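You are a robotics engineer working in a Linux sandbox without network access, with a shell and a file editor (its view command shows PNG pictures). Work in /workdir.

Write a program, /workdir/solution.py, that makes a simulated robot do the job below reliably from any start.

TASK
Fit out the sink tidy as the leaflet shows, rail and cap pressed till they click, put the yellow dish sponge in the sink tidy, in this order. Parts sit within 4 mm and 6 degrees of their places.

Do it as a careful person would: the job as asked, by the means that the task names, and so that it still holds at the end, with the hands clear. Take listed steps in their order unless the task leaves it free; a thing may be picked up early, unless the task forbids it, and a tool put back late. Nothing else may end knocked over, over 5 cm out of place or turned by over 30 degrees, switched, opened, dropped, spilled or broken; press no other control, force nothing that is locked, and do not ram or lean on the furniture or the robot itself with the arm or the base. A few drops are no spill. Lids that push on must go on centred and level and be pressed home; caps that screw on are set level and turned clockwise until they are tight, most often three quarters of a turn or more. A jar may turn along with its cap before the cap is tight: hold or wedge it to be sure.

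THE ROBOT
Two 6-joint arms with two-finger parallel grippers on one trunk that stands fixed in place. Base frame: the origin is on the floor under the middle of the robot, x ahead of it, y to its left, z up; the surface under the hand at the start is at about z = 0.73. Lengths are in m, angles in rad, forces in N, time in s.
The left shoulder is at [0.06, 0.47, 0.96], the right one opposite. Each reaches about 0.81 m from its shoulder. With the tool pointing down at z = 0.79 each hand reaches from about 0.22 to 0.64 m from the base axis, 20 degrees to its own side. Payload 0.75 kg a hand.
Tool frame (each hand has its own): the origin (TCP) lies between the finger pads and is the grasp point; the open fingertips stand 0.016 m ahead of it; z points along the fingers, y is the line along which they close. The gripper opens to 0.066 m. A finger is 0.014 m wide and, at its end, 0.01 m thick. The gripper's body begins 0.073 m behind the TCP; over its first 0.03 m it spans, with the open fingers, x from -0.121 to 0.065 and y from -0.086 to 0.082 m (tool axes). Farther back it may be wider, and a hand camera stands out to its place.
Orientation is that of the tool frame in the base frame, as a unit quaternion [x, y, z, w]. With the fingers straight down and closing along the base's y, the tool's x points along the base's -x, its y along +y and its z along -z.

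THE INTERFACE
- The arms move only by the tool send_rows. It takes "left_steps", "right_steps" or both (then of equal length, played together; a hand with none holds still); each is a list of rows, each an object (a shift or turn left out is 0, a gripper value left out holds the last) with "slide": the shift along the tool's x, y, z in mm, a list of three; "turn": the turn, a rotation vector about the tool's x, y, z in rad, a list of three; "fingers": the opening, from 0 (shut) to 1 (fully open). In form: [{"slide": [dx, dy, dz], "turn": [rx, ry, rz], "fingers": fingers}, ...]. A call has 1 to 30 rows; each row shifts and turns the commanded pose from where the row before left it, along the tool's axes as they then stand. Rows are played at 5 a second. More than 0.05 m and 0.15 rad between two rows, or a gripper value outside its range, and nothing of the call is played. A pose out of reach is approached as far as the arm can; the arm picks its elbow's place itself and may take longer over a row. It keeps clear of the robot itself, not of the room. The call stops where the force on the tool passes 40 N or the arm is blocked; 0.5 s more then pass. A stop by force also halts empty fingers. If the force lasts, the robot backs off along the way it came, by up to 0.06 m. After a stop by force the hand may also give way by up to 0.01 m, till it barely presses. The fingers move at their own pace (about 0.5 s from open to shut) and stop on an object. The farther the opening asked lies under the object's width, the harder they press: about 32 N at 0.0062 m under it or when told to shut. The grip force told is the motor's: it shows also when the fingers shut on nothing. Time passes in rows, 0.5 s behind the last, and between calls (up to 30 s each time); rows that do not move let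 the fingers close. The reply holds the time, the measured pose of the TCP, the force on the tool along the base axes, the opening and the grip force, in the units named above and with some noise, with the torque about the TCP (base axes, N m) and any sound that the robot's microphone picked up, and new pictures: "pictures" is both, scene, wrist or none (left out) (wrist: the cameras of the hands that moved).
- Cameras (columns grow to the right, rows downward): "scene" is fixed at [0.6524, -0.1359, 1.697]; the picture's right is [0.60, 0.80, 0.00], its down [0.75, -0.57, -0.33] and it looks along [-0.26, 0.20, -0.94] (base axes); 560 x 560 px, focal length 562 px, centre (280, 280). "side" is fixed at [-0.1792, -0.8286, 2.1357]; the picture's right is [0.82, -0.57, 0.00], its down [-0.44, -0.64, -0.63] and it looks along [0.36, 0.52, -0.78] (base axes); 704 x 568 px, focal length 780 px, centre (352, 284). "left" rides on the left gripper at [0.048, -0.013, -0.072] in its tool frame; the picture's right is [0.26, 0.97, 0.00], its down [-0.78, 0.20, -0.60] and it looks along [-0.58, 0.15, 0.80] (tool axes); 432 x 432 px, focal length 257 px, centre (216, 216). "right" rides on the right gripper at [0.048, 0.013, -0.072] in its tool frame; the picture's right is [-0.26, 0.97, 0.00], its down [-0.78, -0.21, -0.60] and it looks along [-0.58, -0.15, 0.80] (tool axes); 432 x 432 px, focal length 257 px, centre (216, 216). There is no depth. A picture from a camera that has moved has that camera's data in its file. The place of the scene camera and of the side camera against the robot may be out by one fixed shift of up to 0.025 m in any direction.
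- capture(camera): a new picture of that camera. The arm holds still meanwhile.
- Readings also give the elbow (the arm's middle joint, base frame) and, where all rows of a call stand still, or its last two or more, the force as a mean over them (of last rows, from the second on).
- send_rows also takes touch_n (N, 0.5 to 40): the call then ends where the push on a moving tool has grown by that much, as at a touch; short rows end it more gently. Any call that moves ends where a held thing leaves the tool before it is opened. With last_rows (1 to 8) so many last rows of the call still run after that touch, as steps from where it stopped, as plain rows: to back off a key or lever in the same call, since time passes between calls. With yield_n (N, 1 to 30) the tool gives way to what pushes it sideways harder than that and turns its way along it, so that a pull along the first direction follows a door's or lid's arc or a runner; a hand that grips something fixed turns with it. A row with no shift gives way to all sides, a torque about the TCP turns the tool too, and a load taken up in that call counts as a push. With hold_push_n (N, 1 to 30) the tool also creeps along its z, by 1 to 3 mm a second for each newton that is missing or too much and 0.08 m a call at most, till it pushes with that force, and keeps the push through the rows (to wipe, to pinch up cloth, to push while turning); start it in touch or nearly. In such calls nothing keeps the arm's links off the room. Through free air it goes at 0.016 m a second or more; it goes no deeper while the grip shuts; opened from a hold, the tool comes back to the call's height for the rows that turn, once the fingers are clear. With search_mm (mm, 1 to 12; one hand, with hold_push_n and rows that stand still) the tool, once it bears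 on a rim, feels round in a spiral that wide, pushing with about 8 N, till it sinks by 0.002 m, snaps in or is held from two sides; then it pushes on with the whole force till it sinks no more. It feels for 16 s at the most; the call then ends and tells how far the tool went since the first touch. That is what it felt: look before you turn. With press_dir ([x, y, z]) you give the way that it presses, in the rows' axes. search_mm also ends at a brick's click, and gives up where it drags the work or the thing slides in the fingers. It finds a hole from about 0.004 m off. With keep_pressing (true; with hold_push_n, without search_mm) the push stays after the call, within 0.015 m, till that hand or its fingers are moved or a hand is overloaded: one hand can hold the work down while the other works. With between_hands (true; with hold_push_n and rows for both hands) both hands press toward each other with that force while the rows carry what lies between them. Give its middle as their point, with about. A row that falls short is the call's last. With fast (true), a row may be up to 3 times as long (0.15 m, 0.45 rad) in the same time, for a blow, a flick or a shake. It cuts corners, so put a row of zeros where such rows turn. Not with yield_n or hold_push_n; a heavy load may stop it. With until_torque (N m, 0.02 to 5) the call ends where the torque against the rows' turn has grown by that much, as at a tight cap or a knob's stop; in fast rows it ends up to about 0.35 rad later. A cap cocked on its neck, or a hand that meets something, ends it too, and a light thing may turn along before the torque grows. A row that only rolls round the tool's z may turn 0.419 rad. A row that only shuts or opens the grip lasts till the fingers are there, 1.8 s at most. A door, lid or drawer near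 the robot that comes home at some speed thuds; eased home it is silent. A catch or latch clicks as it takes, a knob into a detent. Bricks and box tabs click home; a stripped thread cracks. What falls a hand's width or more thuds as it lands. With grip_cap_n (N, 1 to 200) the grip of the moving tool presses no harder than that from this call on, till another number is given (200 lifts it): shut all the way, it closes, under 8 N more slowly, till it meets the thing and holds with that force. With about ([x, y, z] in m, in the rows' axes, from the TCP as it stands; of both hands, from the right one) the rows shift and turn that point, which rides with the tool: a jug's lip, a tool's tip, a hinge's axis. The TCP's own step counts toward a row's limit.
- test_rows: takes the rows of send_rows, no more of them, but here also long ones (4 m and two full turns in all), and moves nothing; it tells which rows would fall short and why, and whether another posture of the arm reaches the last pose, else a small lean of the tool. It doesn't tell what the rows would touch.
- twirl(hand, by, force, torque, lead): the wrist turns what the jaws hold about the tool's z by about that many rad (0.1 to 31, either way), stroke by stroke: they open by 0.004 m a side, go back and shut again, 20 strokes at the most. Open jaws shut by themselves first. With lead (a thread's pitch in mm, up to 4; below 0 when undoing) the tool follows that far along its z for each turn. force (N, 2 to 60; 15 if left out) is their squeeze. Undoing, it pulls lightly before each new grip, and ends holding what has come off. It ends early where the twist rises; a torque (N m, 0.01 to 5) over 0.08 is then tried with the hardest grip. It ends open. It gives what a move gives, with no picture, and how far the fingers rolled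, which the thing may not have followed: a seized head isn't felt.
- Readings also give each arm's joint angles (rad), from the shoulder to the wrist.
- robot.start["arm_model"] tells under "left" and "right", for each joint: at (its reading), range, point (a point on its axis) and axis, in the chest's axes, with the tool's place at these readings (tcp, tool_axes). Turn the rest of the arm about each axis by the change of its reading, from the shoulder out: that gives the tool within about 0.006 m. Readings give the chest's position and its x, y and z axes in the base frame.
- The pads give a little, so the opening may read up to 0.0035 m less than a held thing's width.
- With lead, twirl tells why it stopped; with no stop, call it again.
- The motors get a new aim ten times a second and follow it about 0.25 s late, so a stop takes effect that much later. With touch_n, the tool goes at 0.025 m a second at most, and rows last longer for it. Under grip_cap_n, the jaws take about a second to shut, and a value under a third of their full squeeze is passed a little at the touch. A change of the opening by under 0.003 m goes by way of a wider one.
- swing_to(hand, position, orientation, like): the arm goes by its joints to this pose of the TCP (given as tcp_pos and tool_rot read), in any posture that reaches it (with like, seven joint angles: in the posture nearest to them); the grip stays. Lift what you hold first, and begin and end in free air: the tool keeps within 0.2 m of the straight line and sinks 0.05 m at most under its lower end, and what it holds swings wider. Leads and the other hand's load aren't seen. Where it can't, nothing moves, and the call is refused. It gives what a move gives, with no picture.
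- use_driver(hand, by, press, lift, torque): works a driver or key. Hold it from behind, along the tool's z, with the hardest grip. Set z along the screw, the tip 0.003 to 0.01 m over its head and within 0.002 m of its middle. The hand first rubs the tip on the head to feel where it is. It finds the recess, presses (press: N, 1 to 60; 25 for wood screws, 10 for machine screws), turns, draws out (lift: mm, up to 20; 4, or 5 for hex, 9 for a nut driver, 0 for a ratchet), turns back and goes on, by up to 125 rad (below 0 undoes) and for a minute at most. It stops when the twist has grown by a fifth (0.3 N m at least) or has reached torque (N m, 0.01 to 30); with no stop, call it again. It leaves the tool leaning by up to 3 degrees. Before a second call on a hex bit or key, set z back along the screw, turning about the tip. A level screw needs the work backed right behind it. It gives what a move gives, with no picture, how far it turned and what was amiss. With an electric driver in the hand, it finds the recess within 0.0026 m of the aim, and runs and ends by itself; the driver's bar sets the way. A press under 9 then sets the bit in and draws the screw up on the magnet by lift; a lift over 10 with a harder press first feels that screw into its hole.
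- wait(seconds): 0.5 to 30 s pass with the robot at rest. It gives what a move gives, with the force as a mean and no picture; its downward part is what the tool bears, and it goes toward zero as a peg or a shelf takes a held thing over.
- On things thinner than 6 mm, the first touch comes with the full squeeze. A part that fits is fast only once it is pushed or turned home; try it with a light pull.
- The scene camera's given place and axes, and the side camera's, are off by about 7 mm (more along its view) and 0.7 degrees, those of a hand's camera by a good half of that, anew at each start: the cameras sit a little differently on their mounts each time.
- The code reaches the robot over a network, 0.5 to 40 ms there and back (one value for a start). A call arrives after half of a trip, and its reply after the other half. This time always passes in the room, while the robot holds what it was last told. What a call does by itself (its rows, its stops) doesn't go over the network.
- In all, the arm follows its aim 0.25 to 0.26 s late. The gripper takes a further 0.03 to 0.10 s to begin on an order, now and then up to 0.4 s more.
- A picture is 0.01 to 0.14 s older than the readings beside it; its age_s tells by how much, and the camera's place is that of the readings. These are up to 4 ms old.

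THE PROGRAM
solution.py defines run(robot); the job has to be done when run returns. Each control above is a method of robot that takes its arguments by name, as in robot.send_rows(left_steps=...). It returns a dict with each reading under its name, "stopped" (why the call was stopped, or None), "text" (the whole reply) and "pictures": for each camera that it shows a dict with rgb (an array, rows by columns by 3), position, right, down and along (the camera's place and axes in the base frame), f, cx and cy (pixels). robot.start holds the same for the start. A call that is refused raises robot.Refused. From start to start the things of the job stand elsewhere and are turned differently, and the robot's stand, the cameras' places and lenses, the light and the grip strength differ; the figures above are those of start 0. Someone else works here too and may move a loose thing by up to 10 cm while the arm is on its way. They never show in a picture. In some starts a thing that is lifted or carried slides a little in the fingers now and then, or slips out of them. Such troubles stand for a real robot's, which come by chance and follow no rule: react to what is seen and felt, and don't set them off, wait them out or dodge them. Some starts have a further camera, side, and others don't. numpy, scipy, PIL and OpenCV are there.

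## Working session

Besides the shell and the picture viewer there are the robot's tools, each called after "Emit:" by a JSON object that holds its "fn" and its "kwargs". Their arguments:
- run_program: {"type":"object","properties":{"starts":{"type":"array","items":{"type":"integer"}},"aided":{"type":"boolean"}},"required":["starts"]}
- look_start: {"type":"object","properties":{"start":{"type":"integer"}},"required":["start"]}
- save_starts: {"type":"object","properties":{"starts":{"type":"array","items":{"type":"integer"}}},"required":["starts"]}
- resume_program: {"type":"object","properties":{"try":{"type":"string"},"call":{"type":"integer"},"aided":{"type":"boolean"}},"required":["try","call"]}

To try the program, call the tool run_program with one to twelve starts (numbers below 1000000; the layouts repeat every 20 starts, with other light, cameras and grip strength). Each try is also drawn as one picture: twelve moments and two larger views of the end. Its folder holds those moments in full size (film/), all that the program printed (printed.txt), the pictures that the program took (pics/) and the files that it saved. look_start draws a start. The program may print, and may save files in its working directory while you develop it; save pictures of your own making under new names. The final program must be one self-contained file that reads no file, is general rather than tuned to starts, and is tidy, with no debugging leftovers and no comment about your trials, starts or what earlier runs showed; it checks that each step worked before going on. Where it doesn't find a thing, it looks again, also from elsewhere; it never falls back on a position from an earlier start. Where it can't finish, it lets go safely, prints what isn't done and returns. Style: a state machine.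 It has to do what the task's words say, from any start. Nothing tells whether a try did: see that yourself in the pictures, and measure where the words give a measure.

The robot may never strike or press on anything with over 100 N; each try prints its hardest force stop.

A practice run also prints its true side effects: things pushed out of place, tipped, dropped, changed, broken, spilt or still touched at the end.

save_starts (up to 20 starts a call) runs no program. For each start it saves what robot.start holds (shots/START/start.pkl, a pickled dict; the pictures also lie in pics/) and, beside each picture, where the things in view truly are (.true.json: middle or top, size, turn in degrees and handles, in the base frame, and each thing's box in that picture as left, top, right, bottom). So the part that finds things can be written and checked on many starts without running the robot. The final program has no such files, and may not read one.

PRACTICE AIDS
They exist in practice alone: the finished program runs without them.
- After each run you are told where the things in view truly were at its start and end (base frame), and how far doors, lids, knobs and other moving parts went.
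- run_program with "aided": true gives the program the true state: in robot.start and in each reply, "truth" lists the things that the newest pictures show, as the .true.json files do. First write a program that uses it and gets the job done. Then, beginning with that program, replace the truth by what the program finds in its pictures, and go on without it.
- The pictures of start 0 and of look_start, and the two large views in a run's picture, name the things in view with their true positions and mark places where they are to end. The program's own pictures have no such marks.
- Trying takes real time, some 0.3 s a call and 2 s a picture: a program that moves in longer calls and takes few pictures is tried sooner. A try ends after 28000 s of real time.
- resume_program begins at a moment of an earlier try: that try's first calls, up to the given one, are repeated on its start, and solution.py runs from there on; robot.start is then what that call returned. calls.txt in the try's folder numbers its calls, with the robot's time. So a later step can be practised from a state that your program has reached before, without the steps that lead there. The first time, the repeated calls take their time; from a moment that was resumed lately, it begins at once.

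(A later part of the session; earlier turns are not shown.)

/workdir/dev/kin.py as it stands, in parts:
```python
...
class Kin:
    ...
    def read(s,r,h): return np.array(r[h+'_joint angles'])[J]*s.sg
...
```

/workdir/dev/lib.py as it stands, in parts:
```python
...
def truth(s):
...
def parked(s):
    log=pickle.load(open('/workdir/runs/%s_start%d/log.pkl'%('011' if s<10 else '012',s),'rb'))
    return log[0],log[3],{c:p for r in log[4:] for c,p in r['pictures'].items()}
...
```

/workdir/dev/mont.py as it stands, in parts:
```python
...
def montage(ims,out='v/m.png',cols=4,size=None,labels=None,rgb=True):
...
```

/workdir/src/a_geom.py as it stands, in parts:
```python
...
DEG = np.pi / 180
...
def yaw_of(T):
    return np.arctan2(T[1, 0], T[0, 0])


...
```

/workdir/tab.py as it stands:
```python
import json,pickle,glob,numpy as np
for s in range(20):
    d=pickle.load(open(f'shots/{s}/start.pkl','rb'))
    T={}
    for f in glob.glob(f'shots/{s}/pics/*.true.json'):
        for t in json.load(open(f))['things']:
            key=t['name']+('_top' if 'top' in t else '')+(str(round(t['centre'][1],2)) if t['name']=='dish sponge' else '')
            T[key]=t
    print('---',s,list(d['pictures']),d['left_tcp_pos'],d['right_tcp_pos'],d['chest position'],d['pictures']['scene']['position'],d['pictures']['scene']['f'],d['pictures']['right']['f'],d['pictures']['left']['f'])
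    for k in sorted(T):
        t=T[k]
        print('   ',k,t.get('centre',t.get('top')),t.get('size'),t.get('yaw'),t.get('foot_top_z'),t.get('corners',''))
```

```bash
cd /workdir && cat dev/lib.py dev/g6.py dev/p1.py dev/p2.py py solution.py; cat dev/mont.py; ./py tab.py | head -80
```

```text
import sys,pickle,json,glob,os,time
sys.path.insert(0,'/workdir/dev')
for f in sorted(glob.glob('/workdir/src/*.py')): exec(compile(open(f).read(),f,'exec'))
from mont import montage
np.set_printoptions(precision=2,suppress=True,linewidth=200)
def truth(s):
    T={};sp={}
    for f in glob.glob(f'/workdir/shots/{s%20}/pics/*.true.json'):
        for t in json.load(open(f))['things']:
            if 'centre' in t and 'yaw' in t: T[t['name']]=on_table(*t['centre'][:2],t['yaw']*DEG)
            if 'corners' in t:
                c=np.array(t['corners']);d=max([c[1]-c[0],c[2]-c[1]],key=norm);sp[t['centre'][1]]=on_table(*t['centre'][:2],np.arctan2(d[1],d[0]))@shift(0,0,.004)
    R=dict(tidy=T['sink tidy']@shift(0,-.008,0),grid=T['drain grid'],bottle=T['soap bottle'],cap=T['soap cap'],brush=T['pot brush'],rail=T['cloth rail']@shift(0,0,.008),block=T['cloth rail'],sponge=sp[min(sp)])

    if 'steel bowl' in T: R['bowl']=T['steel bowl']
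    if 'leaflet' in T: R['leaflet']=T['leaflet']@pose(rz(np.pi/2))@shift(-.0965,0,0)
    return R
def shot(s): return pickle.load(open(f'/workdir/shots/{s}/start.pkl','rb'))
def wire(im,v,shape,T,z,col=(0,255,0)):
    P=v.project(apply(T,shape.points));d=v.depth(apply(T,shape.points))
    for a,b in shape.edges:
        if min(d[a],d[b])>.02: cv2.line(im,tuple(np.int32((P[a]+.5)*z)),tuple(np.int32((P[b]+.5)*z)),col,1,cv2.LINE_AA)
def draw(v,z=2,gam=.7):
    im=cv2.resize(np.uint8(255*(v.rgb/255.)**gam),None,fx=z,fy=z,interpolation=cv2.INTER_CUBIC)
    for o in getattr(v,'outlines',{}).values():
        for p,q,w in zip(o.pixel,o.target,o.quality):
            P=lambda p:tuple(np.int32(((p+.5)*z-.5)*8))
            if w>0: cv2.line(im,P(p),P(q),(255,255,0),1,cv2.LINE_AA,3)
            cv2.circle(im,P(p),7,(0,255,0) if w>0 else (255,0,0),-1,cv2.LINE_AA,3)
    return im
def parked(s):
    log=pickle.load(open('/workdir/runs/%s_start%d/log.pkl'%('011' if s<10 else '012',s),'rb'))
    return log[0],log[3],{c:p for r in log[4:] for c,p in r['pictures'].items()}
def crop(v,T,shape,size=420,pad=1.25,gam=.8):
    c=v.project(apply(T,shape.middle));r=max(12,shape.radius*v.f/v.depth(apply(T,shape.middle))*pad);z=size/(2*r)
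    M=np.array([[z,0,size/2-z*c[0]],[0,z,size/2-z*c[1]]])
    im=cv2.warpAffine(np.uint8(255*np.clip(v.rgb/v.white*.75,0,1)**gam),M,(size,size),flags=cv2.INTER_CUBIC)
    P=lambda p:tuple(np.int32(np.clip(M@np.r_[p,1],-1e4,1e4)*8))
    for o in getattr(v,'outlines',{}).values():
        for p,q,w,d in zip(o.pixel,o.target,o.quality,o.offset):
            if w>0: cv2.line(im,P(p),P(q),(255,255,0),1,cv2.LINE_AA,3)
            cv2.circle(im,P(p),12,(255,0,0) if w==0 else (0,255,0) if abs(d)<1.2 else (255,255,0),-1,cv2.LINE_AA,3)
    return im
def note(*a): print(*a)
exec(open("/workdir/dev/lib.py").read())
from multiprocessing import Pool
ORDER=('leaflet','tidy','block','sponge','bowl','grid','bottle','brush','cap')
def errs(B,tr):
    out=[]
    for n in ORDER:
        if n not in B.things: out.append('%s MISS'%n);continue
        if n in tr:
            e=(B.pose(n)[:3,3]-tr[n][:3,3])*1e3;a=0 if n in ROUND else wrap(yaw_of(B.pose(n))-yaw_of(tr[n]),2*np.pi if n=='tidy' else np.pi)/DEG
            if n=='tidy': off=e;out.append('off %s'%e)
            elif n=='leaflet': off=0*e
            out.append('%s %.1f/%.0f'%(n[:3],norm((e-off)[:2]),a))
    return ' '.join(out)
def one(s):
    st,rep,pics=parked(s);B=Belief(st);B.take(rep);tr=truth(s);t=time.time()
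    V={c:B.view(c,p) for c,p in pics.items() if c!='side'}
    fs=[]
    for h in HANDS:
        r=B.fit([V[h]],[(h,'finger+'),(h,'finger-')]);fs+=['%d'%(100*x[1]) for x in r.values()]
    for n in ORDER: discover(B,[V['scene']],n,area=around(B.pose('sponge'),.07) if n=='bowl' else WORK_AREA)
    t1=time.time()-t;sup=[]
    for c in V:
        if c!='scene':
            align(B,V[c]);r=B.fit([V[c]],[n for n in B.things if n not in('bowl','leaflet','stand')])
            sup.append(c+': '+' '.join('%s %d/%d'%(n[:3],k,100*x) for n,(k,x) in r.items() if x<.8))
    print(s,'%.1f %.1fs'%(t1,time.time()-t),fs,errs(B,tr),'\n     ',' | '.join(sup),flush=True)
    return [draw(V[c],2) for c in V if c!='scene']
ims=sum(Pool(2).map(one,list(map(int,sys.argv[1:] or range(20))),1),[])
montage(ims[:12],out="v/a.png",cols=3,size=640)
exec(open("/workdir/dev/lib.py").read())
def note(*a): pass
from multiprocessing import Pool
def one(s):
    st,rep,pics=parked(s);B=Belief(st);B.take(rep);tr=truth(s);t=time.time()
    discover(B,[B.view('scene',pics['scene'])],'leaflet')
    if 'bowl' not in tr: tr['bowl']=on_table(*(tr['sponge'][:2,3]+[0,.042]))
    for n,T in tr.items():
        if n!='leaflet': B.hang(n,None,T,spread(.5,.3))
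    out=[];ground=ConvexHull(np.vstack([apply(B.pose(n),SHAPES[n].points[SHAPES[n].points[:,2]<.005])[:,:2] for n in B.things if n!='stand'])).equations
    for step in STEPS:
      for k in range(2):
        mv,h,G=plan_move(B,step,ground)
        if h is None: out.append(step.name+' NONE');mv=step
        else:
            room=Room(B,h,without=[step.name]);c,T=plan_place(room,mv,G);P=B.pose(step.name)@G
            pit=np.arcsin(-G[2,0])/DEG;rol=np.arcsin(G[2,1])/DEG;q=B.joints_for(h,P)
            if c>.6 or strain(q)>.6 or mv is not step or k or abs(pit)>25: out.append('%s%s %s p%.0f%s %.1f/%.0f+%.1f/%.0f'%(step.name[:3],'' if mv is step else '->%s'%T[:2,3],h[0],pit,' r%.0f'%rol if abs(rol)>1 else '',strain(q),1e3*room.clearance(q,step.wide),c,1e3*room.clearance(B.joints_for(h,T),step.loose)))
        B.hang(step.name,mv.base,mv.seats[0][1],spread(.5,.3))
        if mv is step: break
    print(s,'%.0fs'%(time.time()-t),' | '.join(out),flush=True)
Pool(2).map(one,list(map(int,sys.argv[1:] or range(20))),1)
exec(open("/workdir/dev/lib.py").read())
def note(*a): pass
def who(B,h,q,w,wo):
    best=(99,)
    for n in B.things:
        if n in wo: continue
        r=Room(B,h,without=[x for x in B.things if x!=n])
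        for k,(sh,T) in B.robot_parts(h,q,w).items():
            if k[1]!='upper arm': best=min(best,(round(r.distance(sh,T)*1e3),n,k[1]))
    return best
for a in sys.argv[1:]:
    s,name,h=a.split(':');s=int(s)
    st,rep,pics=parked(s);B=Belief(st);B.take(rep);tr=truth(s)
    discover(B,[B.view('scene',pics['scene'])],'leaflet')
    if 'bowl' not in tr: tr['bowl']=on_table(*(tr['sponge'][:2,3]+[0,.042]))
    for n,T in tr.items():
        if n!='leaflet': B.hang(n,None,T,spread(.5,.3))
    for step in STEPS:
        if step.name==name: break
        B.hang(step.name,step.base,step.seats[0],spread(.5,.3))
    print(a);room=Room(B,h,without=[name]);w=step.wide
    for c,G in step.grasps:
        o=[]
        for lab,Ts,mv in(('pick',[B.pose(name)@S@G for S in step.symmetry],(backed,lambda T:raised(T,.05))),('place',[B.pose(step.base)@S@G for S in step.seats],(backed,lambda T:raised(T,step.depth+HOVER)))):
            w=step.wide if lab=="pick" else step.loose;Q=[[B.joints_for(h,m(T)) for m in(lambda T:T,)+mv] for T in Ts];ok=[q for q in Q if max(map(strain,q))<np.inf]
            if not ok: o.append(lab+' unreachable');continue
            cl=[[room.clearance(x,w) for x in q] for q in ok];i=np.argmax(np.min(cl,1));j=np.argmin(cl[i])
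            o.append('%s n%d str%.1f %s %d'%(lab,len(ok),max(map(strain,ok[i])),who(B,h,ok[i][j],w,[name]),j))
        if 'unreachable' not in ''.join(o) or name!='rail': print('  p%.0f r%.0f'%(np.arcsin(-G[2,0])/DEG,np.arcsin(G[2,1])/DEG),*o)
#!/bin/bash
export MALLOC_MMAP_THRESHOLD_=1000000000 MALLOC_TRIM_THRESHOLD_=2000000000 OPENBLAS_NUM_THREADS=1 PYTHONPATH=/workdir/dev:$PYTHONPATH
exec python3 "$@"
from copy import deepcopy

import cv2
import numpy as np
from scipy.ndimage import distance_transform_edt, map_coordinates, maximum_filter
from scipy.spatial import ConvexHull
from scipy.spatial.transform import Rotation

DEG = np.pi / 180
MM = 0.001
TABLE_Z = 0.73
UP = np.array([0.0, 0.0, 1.0])
HANDS = ("left", "right")
inv = np.linalg.inv
norm = np.linalg.norm


# ---------------------------------------------------------------- poses

def rot(v):
    return cv2.Rodrigues(np.asarray(v, float))[0]


def rotvec(T):
    return Rotation.from_matrix(T[:3, :3]).as_rotvec()


def pose(R=None, p=(0, 0, 0)):
    T = np.eye(4)
    if R is not None:
        T[:3, :3] = R
    T[:3, 3] = p
    return T


def shift(x, y=None, z=None):
    return pose(None, x if y is None else (x, y, z))


def rx(a):
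    c, s = np.cos(a), np.sin(a)
    return np.array([[1, 0, 0], [0, c, -s], [0, s, c]])


def ry(a):
    c, s = np.cos(a), np.sin(a)
    return np.array([[c, 0, s], [0, 1, 0], [-s, 0, c]])


def rz(a):
    c, s = np.cos(a), np.sin(a)
    return np.array([[c, -s, 0], [s, c, 0], [0, 0, 1]])


def on_table(x, y, yaw=0.0):
    return pose(rz(yaw), (x, y, TABLE_Z))


def yaw_of(T):
    return np.arctan2(T[1, 0], T[0, 0])


def tilt_of(T):
    return np.arccos(np.clip(T[2, 2], -1, 1))


def wrap(a, period=2 * np.pi):
    return (a + period / 2) % period - period / 2


def apply(T, points):
    return np.asarray(points, float) @ T[:3, :3].T + T[:3, 3]


def nudge(T, d):
    """T shifted by d[:3] and turned by d[3:] about its own origin, in base axes."""
    return pose(rot(d[3:]) @ T[:3, :3], T[:3, 3] + d[:3])


def gap(A, B):
    """The nudge that takes A to B."""
    return np.r_[B[:3, 3] - A[:3, 3], rotvec(B @ inv(A))]


def tool_pose(p, yaw=0.0, pitch=0.0, roll=0.0):
    """Fingers down, turned by yaw; pitch leans them to the way the camera faces, roll sideways."""
    return pose(rz(yaw) @ ry(np.pi - pitch) @ rx(roll), p)


import pickle
def run(robot):
    log=[robot.start]
    for h,s in(('left',1),('right',-1)):
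        T=tool_pose((.28,s*.45,1.05),-s*70*DEG)
        log.append(robot.swing_to(hand=h,position=list(T[:3,3]),orientation=list(Rotation.from_matrix(T[:3,:3]).as_quat())))
    log.append(robot.wait(seconds=0.5))
    for c in robot.start['pictures']:
        log.append(robot.capture(camera=c))
    pickle.dump(log,open('log.pkl','wb'))
import sys,cv2,numpy as np
def montage(ims,out='v/m.png',cols=4,size=None,labels=None,rgb=True):
    ims=[im if size is None else cv2.resize(im,(size,int(size*im.shape[0]/im.shape[1])),interpolation=cv2.INTER_CUBIC if size>im.shape[1] else cv2.INTER_AREA) for im in ims]
    h=max(i.shape[0] for i in ims);w=max(i.shape[1] for i in ims);rows=(len(ims)+cols-1)//cols
    W=np.zeros((rows*h,min(cols,len(ims))*w,3),'u1')
    for k,im in enumerate(ims):
        im=im.copy()
        if im.ndim==2: im=np.dstack([im]*3)
        cv2.putText(im,str(k if labels is None else labels[k]),(4,16),0,0.5,(255,0,0) if rgb else (0,0,255),1)
        W[k//cols*h:k//cols*h+im.shape[0],k%cols*w:k%cols*w+im.shape[1]]=im
    cv2.imwrite(out,W[...,::-1] if rgb else W)
if __name__=='__main__':
    import os
    fs=sys.argv[3:]
    montage([cv2.imread(f) for f in fs],cols=int(sys.argv[1]),size=int(sys.argv[2]) or None,labels=[os.path.basename(f)[:-4] for f in fs],rgb=False)
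--- 0 ['scene', 'right', 'left', 'side'] [0.3118, 0.1669, 1.0531] [0.3393, -0.0949, 1.0037] [-0.0002, 0.0001, 0.9599] [ 0.6524 -0.1359  1.697 ] 562.0 256.8 256.8
    cloth rail [0.514, -0.19, 0.799] [0.161, 0.015, 0.123] -60.0 [0.738, 0.86] 
    dish sponge0.32 [0.455, 0.321, 0.75] None None None [[0.41, 0.345, 0.749], [0.414, 0.291, 0.752], [0.501, 0.297, 0.751], [0.496, 0.351, 0.748]]
    dish sponge0.41 [0.453, 0.405, 0.75] None None None [[0.41, 0.433, 0.749], [0.41, 0.379, 0.752], [0.497, 0.377, 0.751], [0.497, 0.431, 0.748]]
    drain grid [0.56, 0.046, 0.76] [0.186, 0.116, 0.06] -83.0 [0.73, 0.79] 
    pot brush [0.382, -0.292, 0.769] [0.051, 0.05, 0.078] -169.0 [0.73, 0.808] 
    rail block [0.514, -0.19, 0.75] [0.19, 0.05, 0.04] -60.0 [0.73, 0.77] 
    sink tidy [0.382, 0.051, 0.748] [0.256, 0.148, 0.036] -88.0 [0.73, 0.766] 
    sink tidy_top [0.373, 0.081, 0.741] [0.172, 0.116] -88.0 None 
    soap bottle [0.382, -0.184, 0.783] [0.052, 0.052, 0.107] -16.0 [0.73, 0.837] 
    soap cap [0.299, -0.135, 0.743] [0.028, 0.028, 0.027] 103.0 [0.73, 0.757] 
    steel bowl [0.454, 0.363, 0.767] [0.25, 0.248, 0.074] -89.0 [0.73, 0.804] 
--- 1 ['scene', 'right', 'left', 'side'] [0.3523, -0.0053, 0.963] [0.4026, -0.3204, 1.0788] [0.0001, -0.0002, 0.9601] [0.0733 0.0354 2.0588] 757.4 256.8 256.8
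    cloth rail [0.603, -0.346, 0.799] [0.161, 0.015, 0.123] -93.0 [0.738, 0.86] 
    dish sponge0.16 [0.436, 0.163, 0.75] None None None [[0.389, 0.182, 0.749], [0.399, 0.129, 0.752], [0.484, 0.143, 0.751], [0.474, 0.196, 0.748]]
    dish sponge0.25 [0.427, 0.246, 0.75] None None None [[0.381, 0.27, 0.749], [0.386, 0.216, 0.752], [0.472, 0.223, 0.751], [0.467, 0.276, 0.748]]
    drain grid [0.585, -0.045, 0.76] [0.186, 0.116, 0.06] 85.0 [0.73, 0.79] 
    leaflet [0.779, -0.057, 0.863] [0.42, 0.193, 0.265] -91.0 [0.73, 0.995] 
    pot brush [0.514, -0.234, 0.769] [0.051, 0.05, 0.078] -104.0 [0.73, 0.808] 
    rail block [0.603, -0.346, 0.75] [0.19, 0.05, 0.04] -93.0 [0.73, 0.77] 
    sink tidy [0.383, -0.138, 0.748] [0.256, 0.148, 0.036] -86.0 [0.73, 0.766] 
    sink tidy_top [0.373, -0.108, 0.741] [0.172, 0.116] -86.0 None 
    soap bottle [0.319, -0.343, 0.783] [0.052, 0.052, 0.107] 93.0 [0.73, 0.837] 
    soap cap [0.515, -0.441, 0.743] [0.028, 0.028, 0.027] 4.0 [0.73, 0.757] 
    steel bowl [0.432, 0.205, 0.767] [0.25, 0.248, 0.074] -83.0 [0.73, 0.804] 
--- 2 ['scene', 'right', 'left', 'side'] [0.3644, 0.2038, 1.0024] [0.3215, -0.1457, 1.0425] [0.0001, -0.0, 0.9601] [-0.0296  0.2136  2.0365] 769.3 256.8 256.8
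    cloth rail [0.513, -0.187, 0.799] [0.161, 0.015, 0.123] -68.0 [0.738, 0.86] 
    dish sponge0.33 [0.403, 0.328, 0.75] None None None [[0.353, 0.342, 0.749], [0.369, 0.29, 0.752], [0.452, 0.314, 0.751], [0.437, 0.365, 0.748]]
    dish sponge0.41 [0.384, 0.41, 0.75] None None None [[0.336, 0.428, 0.749], [0.347, 0.375, 0.752], [0.432, 0.391, 0.751], [0.421, 0.444, 0.748]]
    drain grid [0.519, 0.09, 0.76] [0.186, 0.116, 0.06] -90.0 [0.73, 0.79] 
    leaflet [0.699, 0.116, 0.863] [0.42, 0.193, 0.265] -87.0 [0.73, 0.995] 
    pot brush [0.666, -0.216, 0.769] [0.051, 0.05, 0.078] -129.0 [0.73, 0.808] 
    rail block [0.513, -0.187, 0.75] [0.19, 0.05, 0.04] -68.0 [0.73, 0.77] 
    sink tidy [0.353, 0.044, 0.748] [0.256, 0.148, 0.036] -94.0 [0.73, 0.766] 
    sink tidy_top [0.348, 0.076, 0.741] [0.172, 0.116] -94.0 None 
    soap bottle [0.287, -0.173, 0.783] [0.052, 0.052, 0.107] -168.0 [0.73, 0.837] 
    soap cap [0.313, -0.318, 0.743] [0.028, 0.028, 0.027] -173.0 [0.73, 0.757] 
    steel bowl [0.393, 0.369, 0.767] [0.25, 0.248, 0.074] -77.0 [0.73, 0.804] 
--- 3 ['scene', 'right', 'left', 'side'] [0.3494, 0.0479, 0.964] [0.3254, -0.2635, 1.0845] [0.0001, -0.0001, 0.96] [0.6074 0.0406 1.7476] 488.5 256.8 256.8
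    cloth rail [0.593, -0.273, 0.799] [0.161, 0.015, 0.123] -85.0 [0.738, 0.86] 
    dish sponge0.15 [0.411, 0.149, 0.75] None None None [[0.367, 0.175, 0.749], [0.368, 0.121, 0.752], [0.455, 0.122, 0.751], [0.453, 0.176, 0.748]]
    dish sponge0.23 [0.413, 0.233, 0.75] None None None [[0.369, 0.209, 0.752], [0.455, 0.203, 0.751], [0.458, 0.256, 0.748], [0.372, 0.263, 0.749]]
    drain grid [0.569, -0.06, 0.76] [0.186, 0.116, 0.06] -90.0 [0.73, 0.79] 
    leaflet [0.748, 0.063, 0.863] [0.42, 0.193, 0.265] -87.0 [0.73, 0.995] 
    pot brush [0.593, -0.445, 0.769] [0.051, 0.05, 0.078] 23.0 [0.73, 0.808] 
    rail block [0.593, -0.273, 0.75] [0.19, 0.05, 0.04] -85.0 [0.73, 0.77] 
    sink tidy [0.4, -0.126, 0.748] [0.256, 0.148, 0.036] -88.0 [0.73, 0.766] 
    sink tidy_top [0.39, -0.096, 0.741] [0.172, 0.116] -88.0 None 
    soap bottle [0.433, -0.405, 0.783] [0.052, 0.052, 0.107] -99.0 [0.73, 0.837] 
    soap cap [0.293, -0.305, 0.743] [0.028, 0.028, 0.027] -60.0 [0.73, 0.757] 
    steel bowl [0.412, 0.191, 0.767] [0.25, 0.248, 0.074] -92.0 [0.73, 0.804] 
--- 4 ['scene', 'right', 'left', 'side'] [0.3122, 0.167, 1.0472] [0.2713, -0.0995, 1.0763] [0.0, -0.0001, 0.9598] [0.5358 0.0235 1.7714] 571.7 256.8 256.8
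    cloth rail [0.582, -0.196, 0.799] [0.161, 0.015, 0.123] -94.0 [0.738, 0.86] 
    dish sponge0.31 [0.452, 0.307, 0.75] None None None [[0.403, 0.322, 0.749], [0.418, 0.27, 0.752], [0.501, 0.292, 0.751], [0.487, 0.344, 0.748]]
    dish sponge0.39 [0.434, 0.389, 0.75] None None None [[0.387, 0.408, 0.749], [0.397, 0.355, 0.752], [0.482, 0.37, 0.751], [0.472, 0.423, 0.748]]
    drain grid [0.569, 0.072, 0.76] [0.186, 0.116, 0.06] -85.0 [0.73, 0.79] 
    pot brush [0.425, -0.251, 0.769] [0.051, 0.05, 0.078] 81.0 [0.73, 0.808] 
    sink tidy [0.383, 0.049, 0.748] [0.256, 0.148, 0.036] -92.0 [0.73, 0.766] 
    sink tidy_top [0.377, 0.081, 0.741] [0.172, 0.116] -92.0 None 
    soap bottle [0.372, -0.169, 0.783] [0.052, 0.052, 0.107] 101.0 [0.73, 0.837] 
    soap cap [0.45, -0.136, 0.743] [0.028, 0.028, 0.027] 138.0 [0.73, 0.757] 
    steel bowl [0.443, 0.348, 0.767] [0.25, 0.248, 0.074] -78.0 [0.73, 0.804] 
--- 5 ['scene', 'right', 'left', 'side'] [0.396, 0.2553, 1.0356] [0.3567, -0.6783, 1.0336] [-0.0001, -0.0, 0.96] [ 0.2048 -0.4377  1.8301] 769.3 256.8 256.8
    cloth rail [0.648, -0.159, 0.799] [0.161, 0.015, 0.123] -85.0 [0.738, 0.86] 
    dish sponge0.38 [0.491, 0.381, 0.75] None None None [[0.447, 0.407, 0.749], [0.449, 0.353, 0.752], [0.535, 0.354, 0.751], [0.534, 0.408, 0.748]]
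    dish sponge0.47 [0.494, 0.465, 0.75] None None None [[0.449, 0.441, 0.752], [0.536, 0.434, 0.751], [0.539, 0.488, 0.748], [0.453, 0.495, 0.749]]
    drain grid [0.616, 0.149, 0.76] [0.186, 0.116, 0.06] -92.0 [0.73, 0.79] 
    pot brush [0.546, -0.158, 0.769] [0.051, 0.05, 0.078] -59.0 [0.73, 0.808] 
    sink tidy [0.438, 0.106, 0.748] [0.256, 0.148, 0.036] -101.0 [0.73, 0.766] 
    sink tidy_top [0.435, 0.138, 0.741] [0.172, 0.116] -101.0 None 
    soap bottle [0.414, -0.144, 0.783] [0.052, 0.052, 0.107] -69.0 [0.73, 0.837] 
    soap cap [0.496, -0.236, 0.743] [0.028, 0.028, 0.027] 14.0 [0.73, 0.757] 
    steel bowl [0.493, 0.423, 0.767] [0.25, 0.248, 0.074] -92.0 [0.73, 0.804] 
--- 6 ['scene', 'right', 'left', 'side'] [0.3414, 0.0907, 1.0077] [0.3328, -0.2538, 1.0811] [-0.0001, 0.0001, 0.9601] [ 0.6608 -0.0866  1.7442] 600.1 256.8 256.8
    cloth rail [0.608, -0.257, 0.799] [0.161, 0.015, 0.123] -81.0 [0.738, 0.86] 
    dish sponge0.2 [0.496, 0.205, 0.75] None None None [[0.451, 0.181, 0.752], [0.537, 0.175, 0.751], [0.541, 0.228, 0.748], [0.454, 0.235, 0.749]]
    dish sponge0.29 [0.506, 0.288, 0.75] None None None [[0.459, 0.269, 0.752], [0.545, 0.254, 0.751], [0.553, 0.308, 0.748], [0.468, 0.322, 0.749]]
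    drain grid [0.588, -0.034, 0.76] [0.186, 0.116, 0.06] -94.0 [0.73, 0.79] 
    pot brush [0.454, -0.397, 0.769] [0.051, 0.05, 0.078] 148.0 [0.73, 0.808] 
    rail block [0.608, -0.257, 0.75] [0.19, 0.05, 0.04] -81.0 [0.73, 0.77] Traceback (most recent call last):
  File "/workdir/tab.py", line 12, in <module>
    print('   ',k,t.get('centre',t.get('top')),t.get('size'),t.get('yaw'),t.get('foot_top_z'),t.get('corners',''))
    ~~~~~^^^^^^^^^^^^^^^^^^^^^^^^^^^^^^^^^^^^^^^^^^^^^^^^^^^^^^^^^^^^^^^^^^^^^^^^^^^^^^^^^^^^^^^^^^^^^^^^^^^^^^^^^
BrokenPipeError: [Errno 32] Broken pipe
```

View /workdir/start0/pics/000_scene.png

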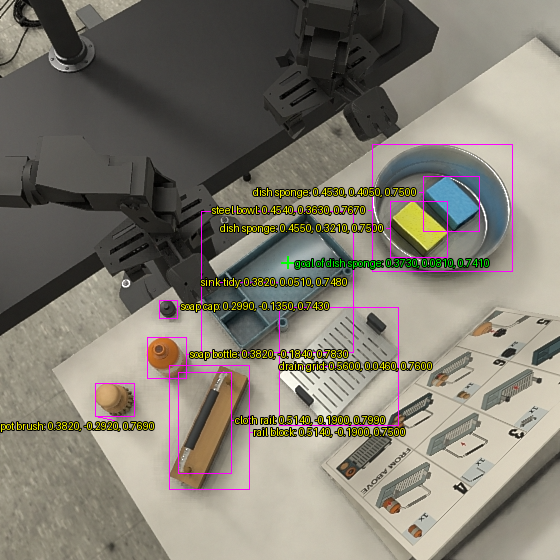

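```bash
cd /workdir && ls shots/11/pics && cat > dev/q1.py <<'E'
exec(open("/workdir/dev/lib.py").read())
ims=[]
for s in (11,19,14):
    st,rep,pics=parked(s);ims.append(pics['scene']['rgb'])
    tr=truth(s);print(s,{n:(T[:2,3].round(3),round(yaw_of(T)/DEG)) for n,T in tr.items()})
montage(ims,cols=3,size=560,labels=[11,19,14])
E
./py dev/q1.py
```

```text
000_left.json
000_left.png
000_left.true.json
000_right.json
000_right.png
000_right.true.json
000_scene.json
000_scene.png
000_scene.true.json
000_side.json
000_side.png
000_side.true.json
11 {'tidy': (array([ 0.35, -0.09]), 76), 'grid': (array([ 0.53, -0.03]), 90), 'bottle': (array([ 0.4 , -0.29]), -134), 'cap': (array([ 0.48, -0.36]), -122), 'brush': (array([ 0.27, -0.31]), -162), 'rail': (array([ 0.56, -0.25]), -86), 'block': (array([ 0.56, -0.25]), -86), 'sponge': (array([0.42, 0.2 ]), 13), 'bowl': (array([0.41, 0.24]), -80), 'leaflet': (array([0.63, 0.01]), 1)}
19 {'tidy': (array([ 0.45, -0.05]), 104), 'grid': (array([0.62, 0.04]), -90), 'bottle': (array([ 0.47, -0.28]), 40), 'cap': (array([ 0.56, -0.26]), 177), 'brush': (array([ 0.38, -0.28]), 173), 'rail': (array([ 0.64, -0.21]), -99), 'block': (array([ 0.64, -0.21]), -99), 'sponge': (array([0.52, 0.26]), 11), 'bowl': (array([0.51, 0.3 ]), -82)}
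14 {'tidy': (array([ 0.42, -0.  ]), 86), 'grid': (array([0.57, 0.06]), -90), 'bottle': (array([ 0.44, -0.3 ]), 162), 'cap': (array([ 0.41, -0.19]), 112), 'brush': (array([ 0.33, -0.2 ]), 92), 'rail': (array([ 0.58, -0.16]), -80), 'block': (array([ 0.58, -0.16]), -80), 'sponge': (array([0.48, 0.32]), 13)}
```

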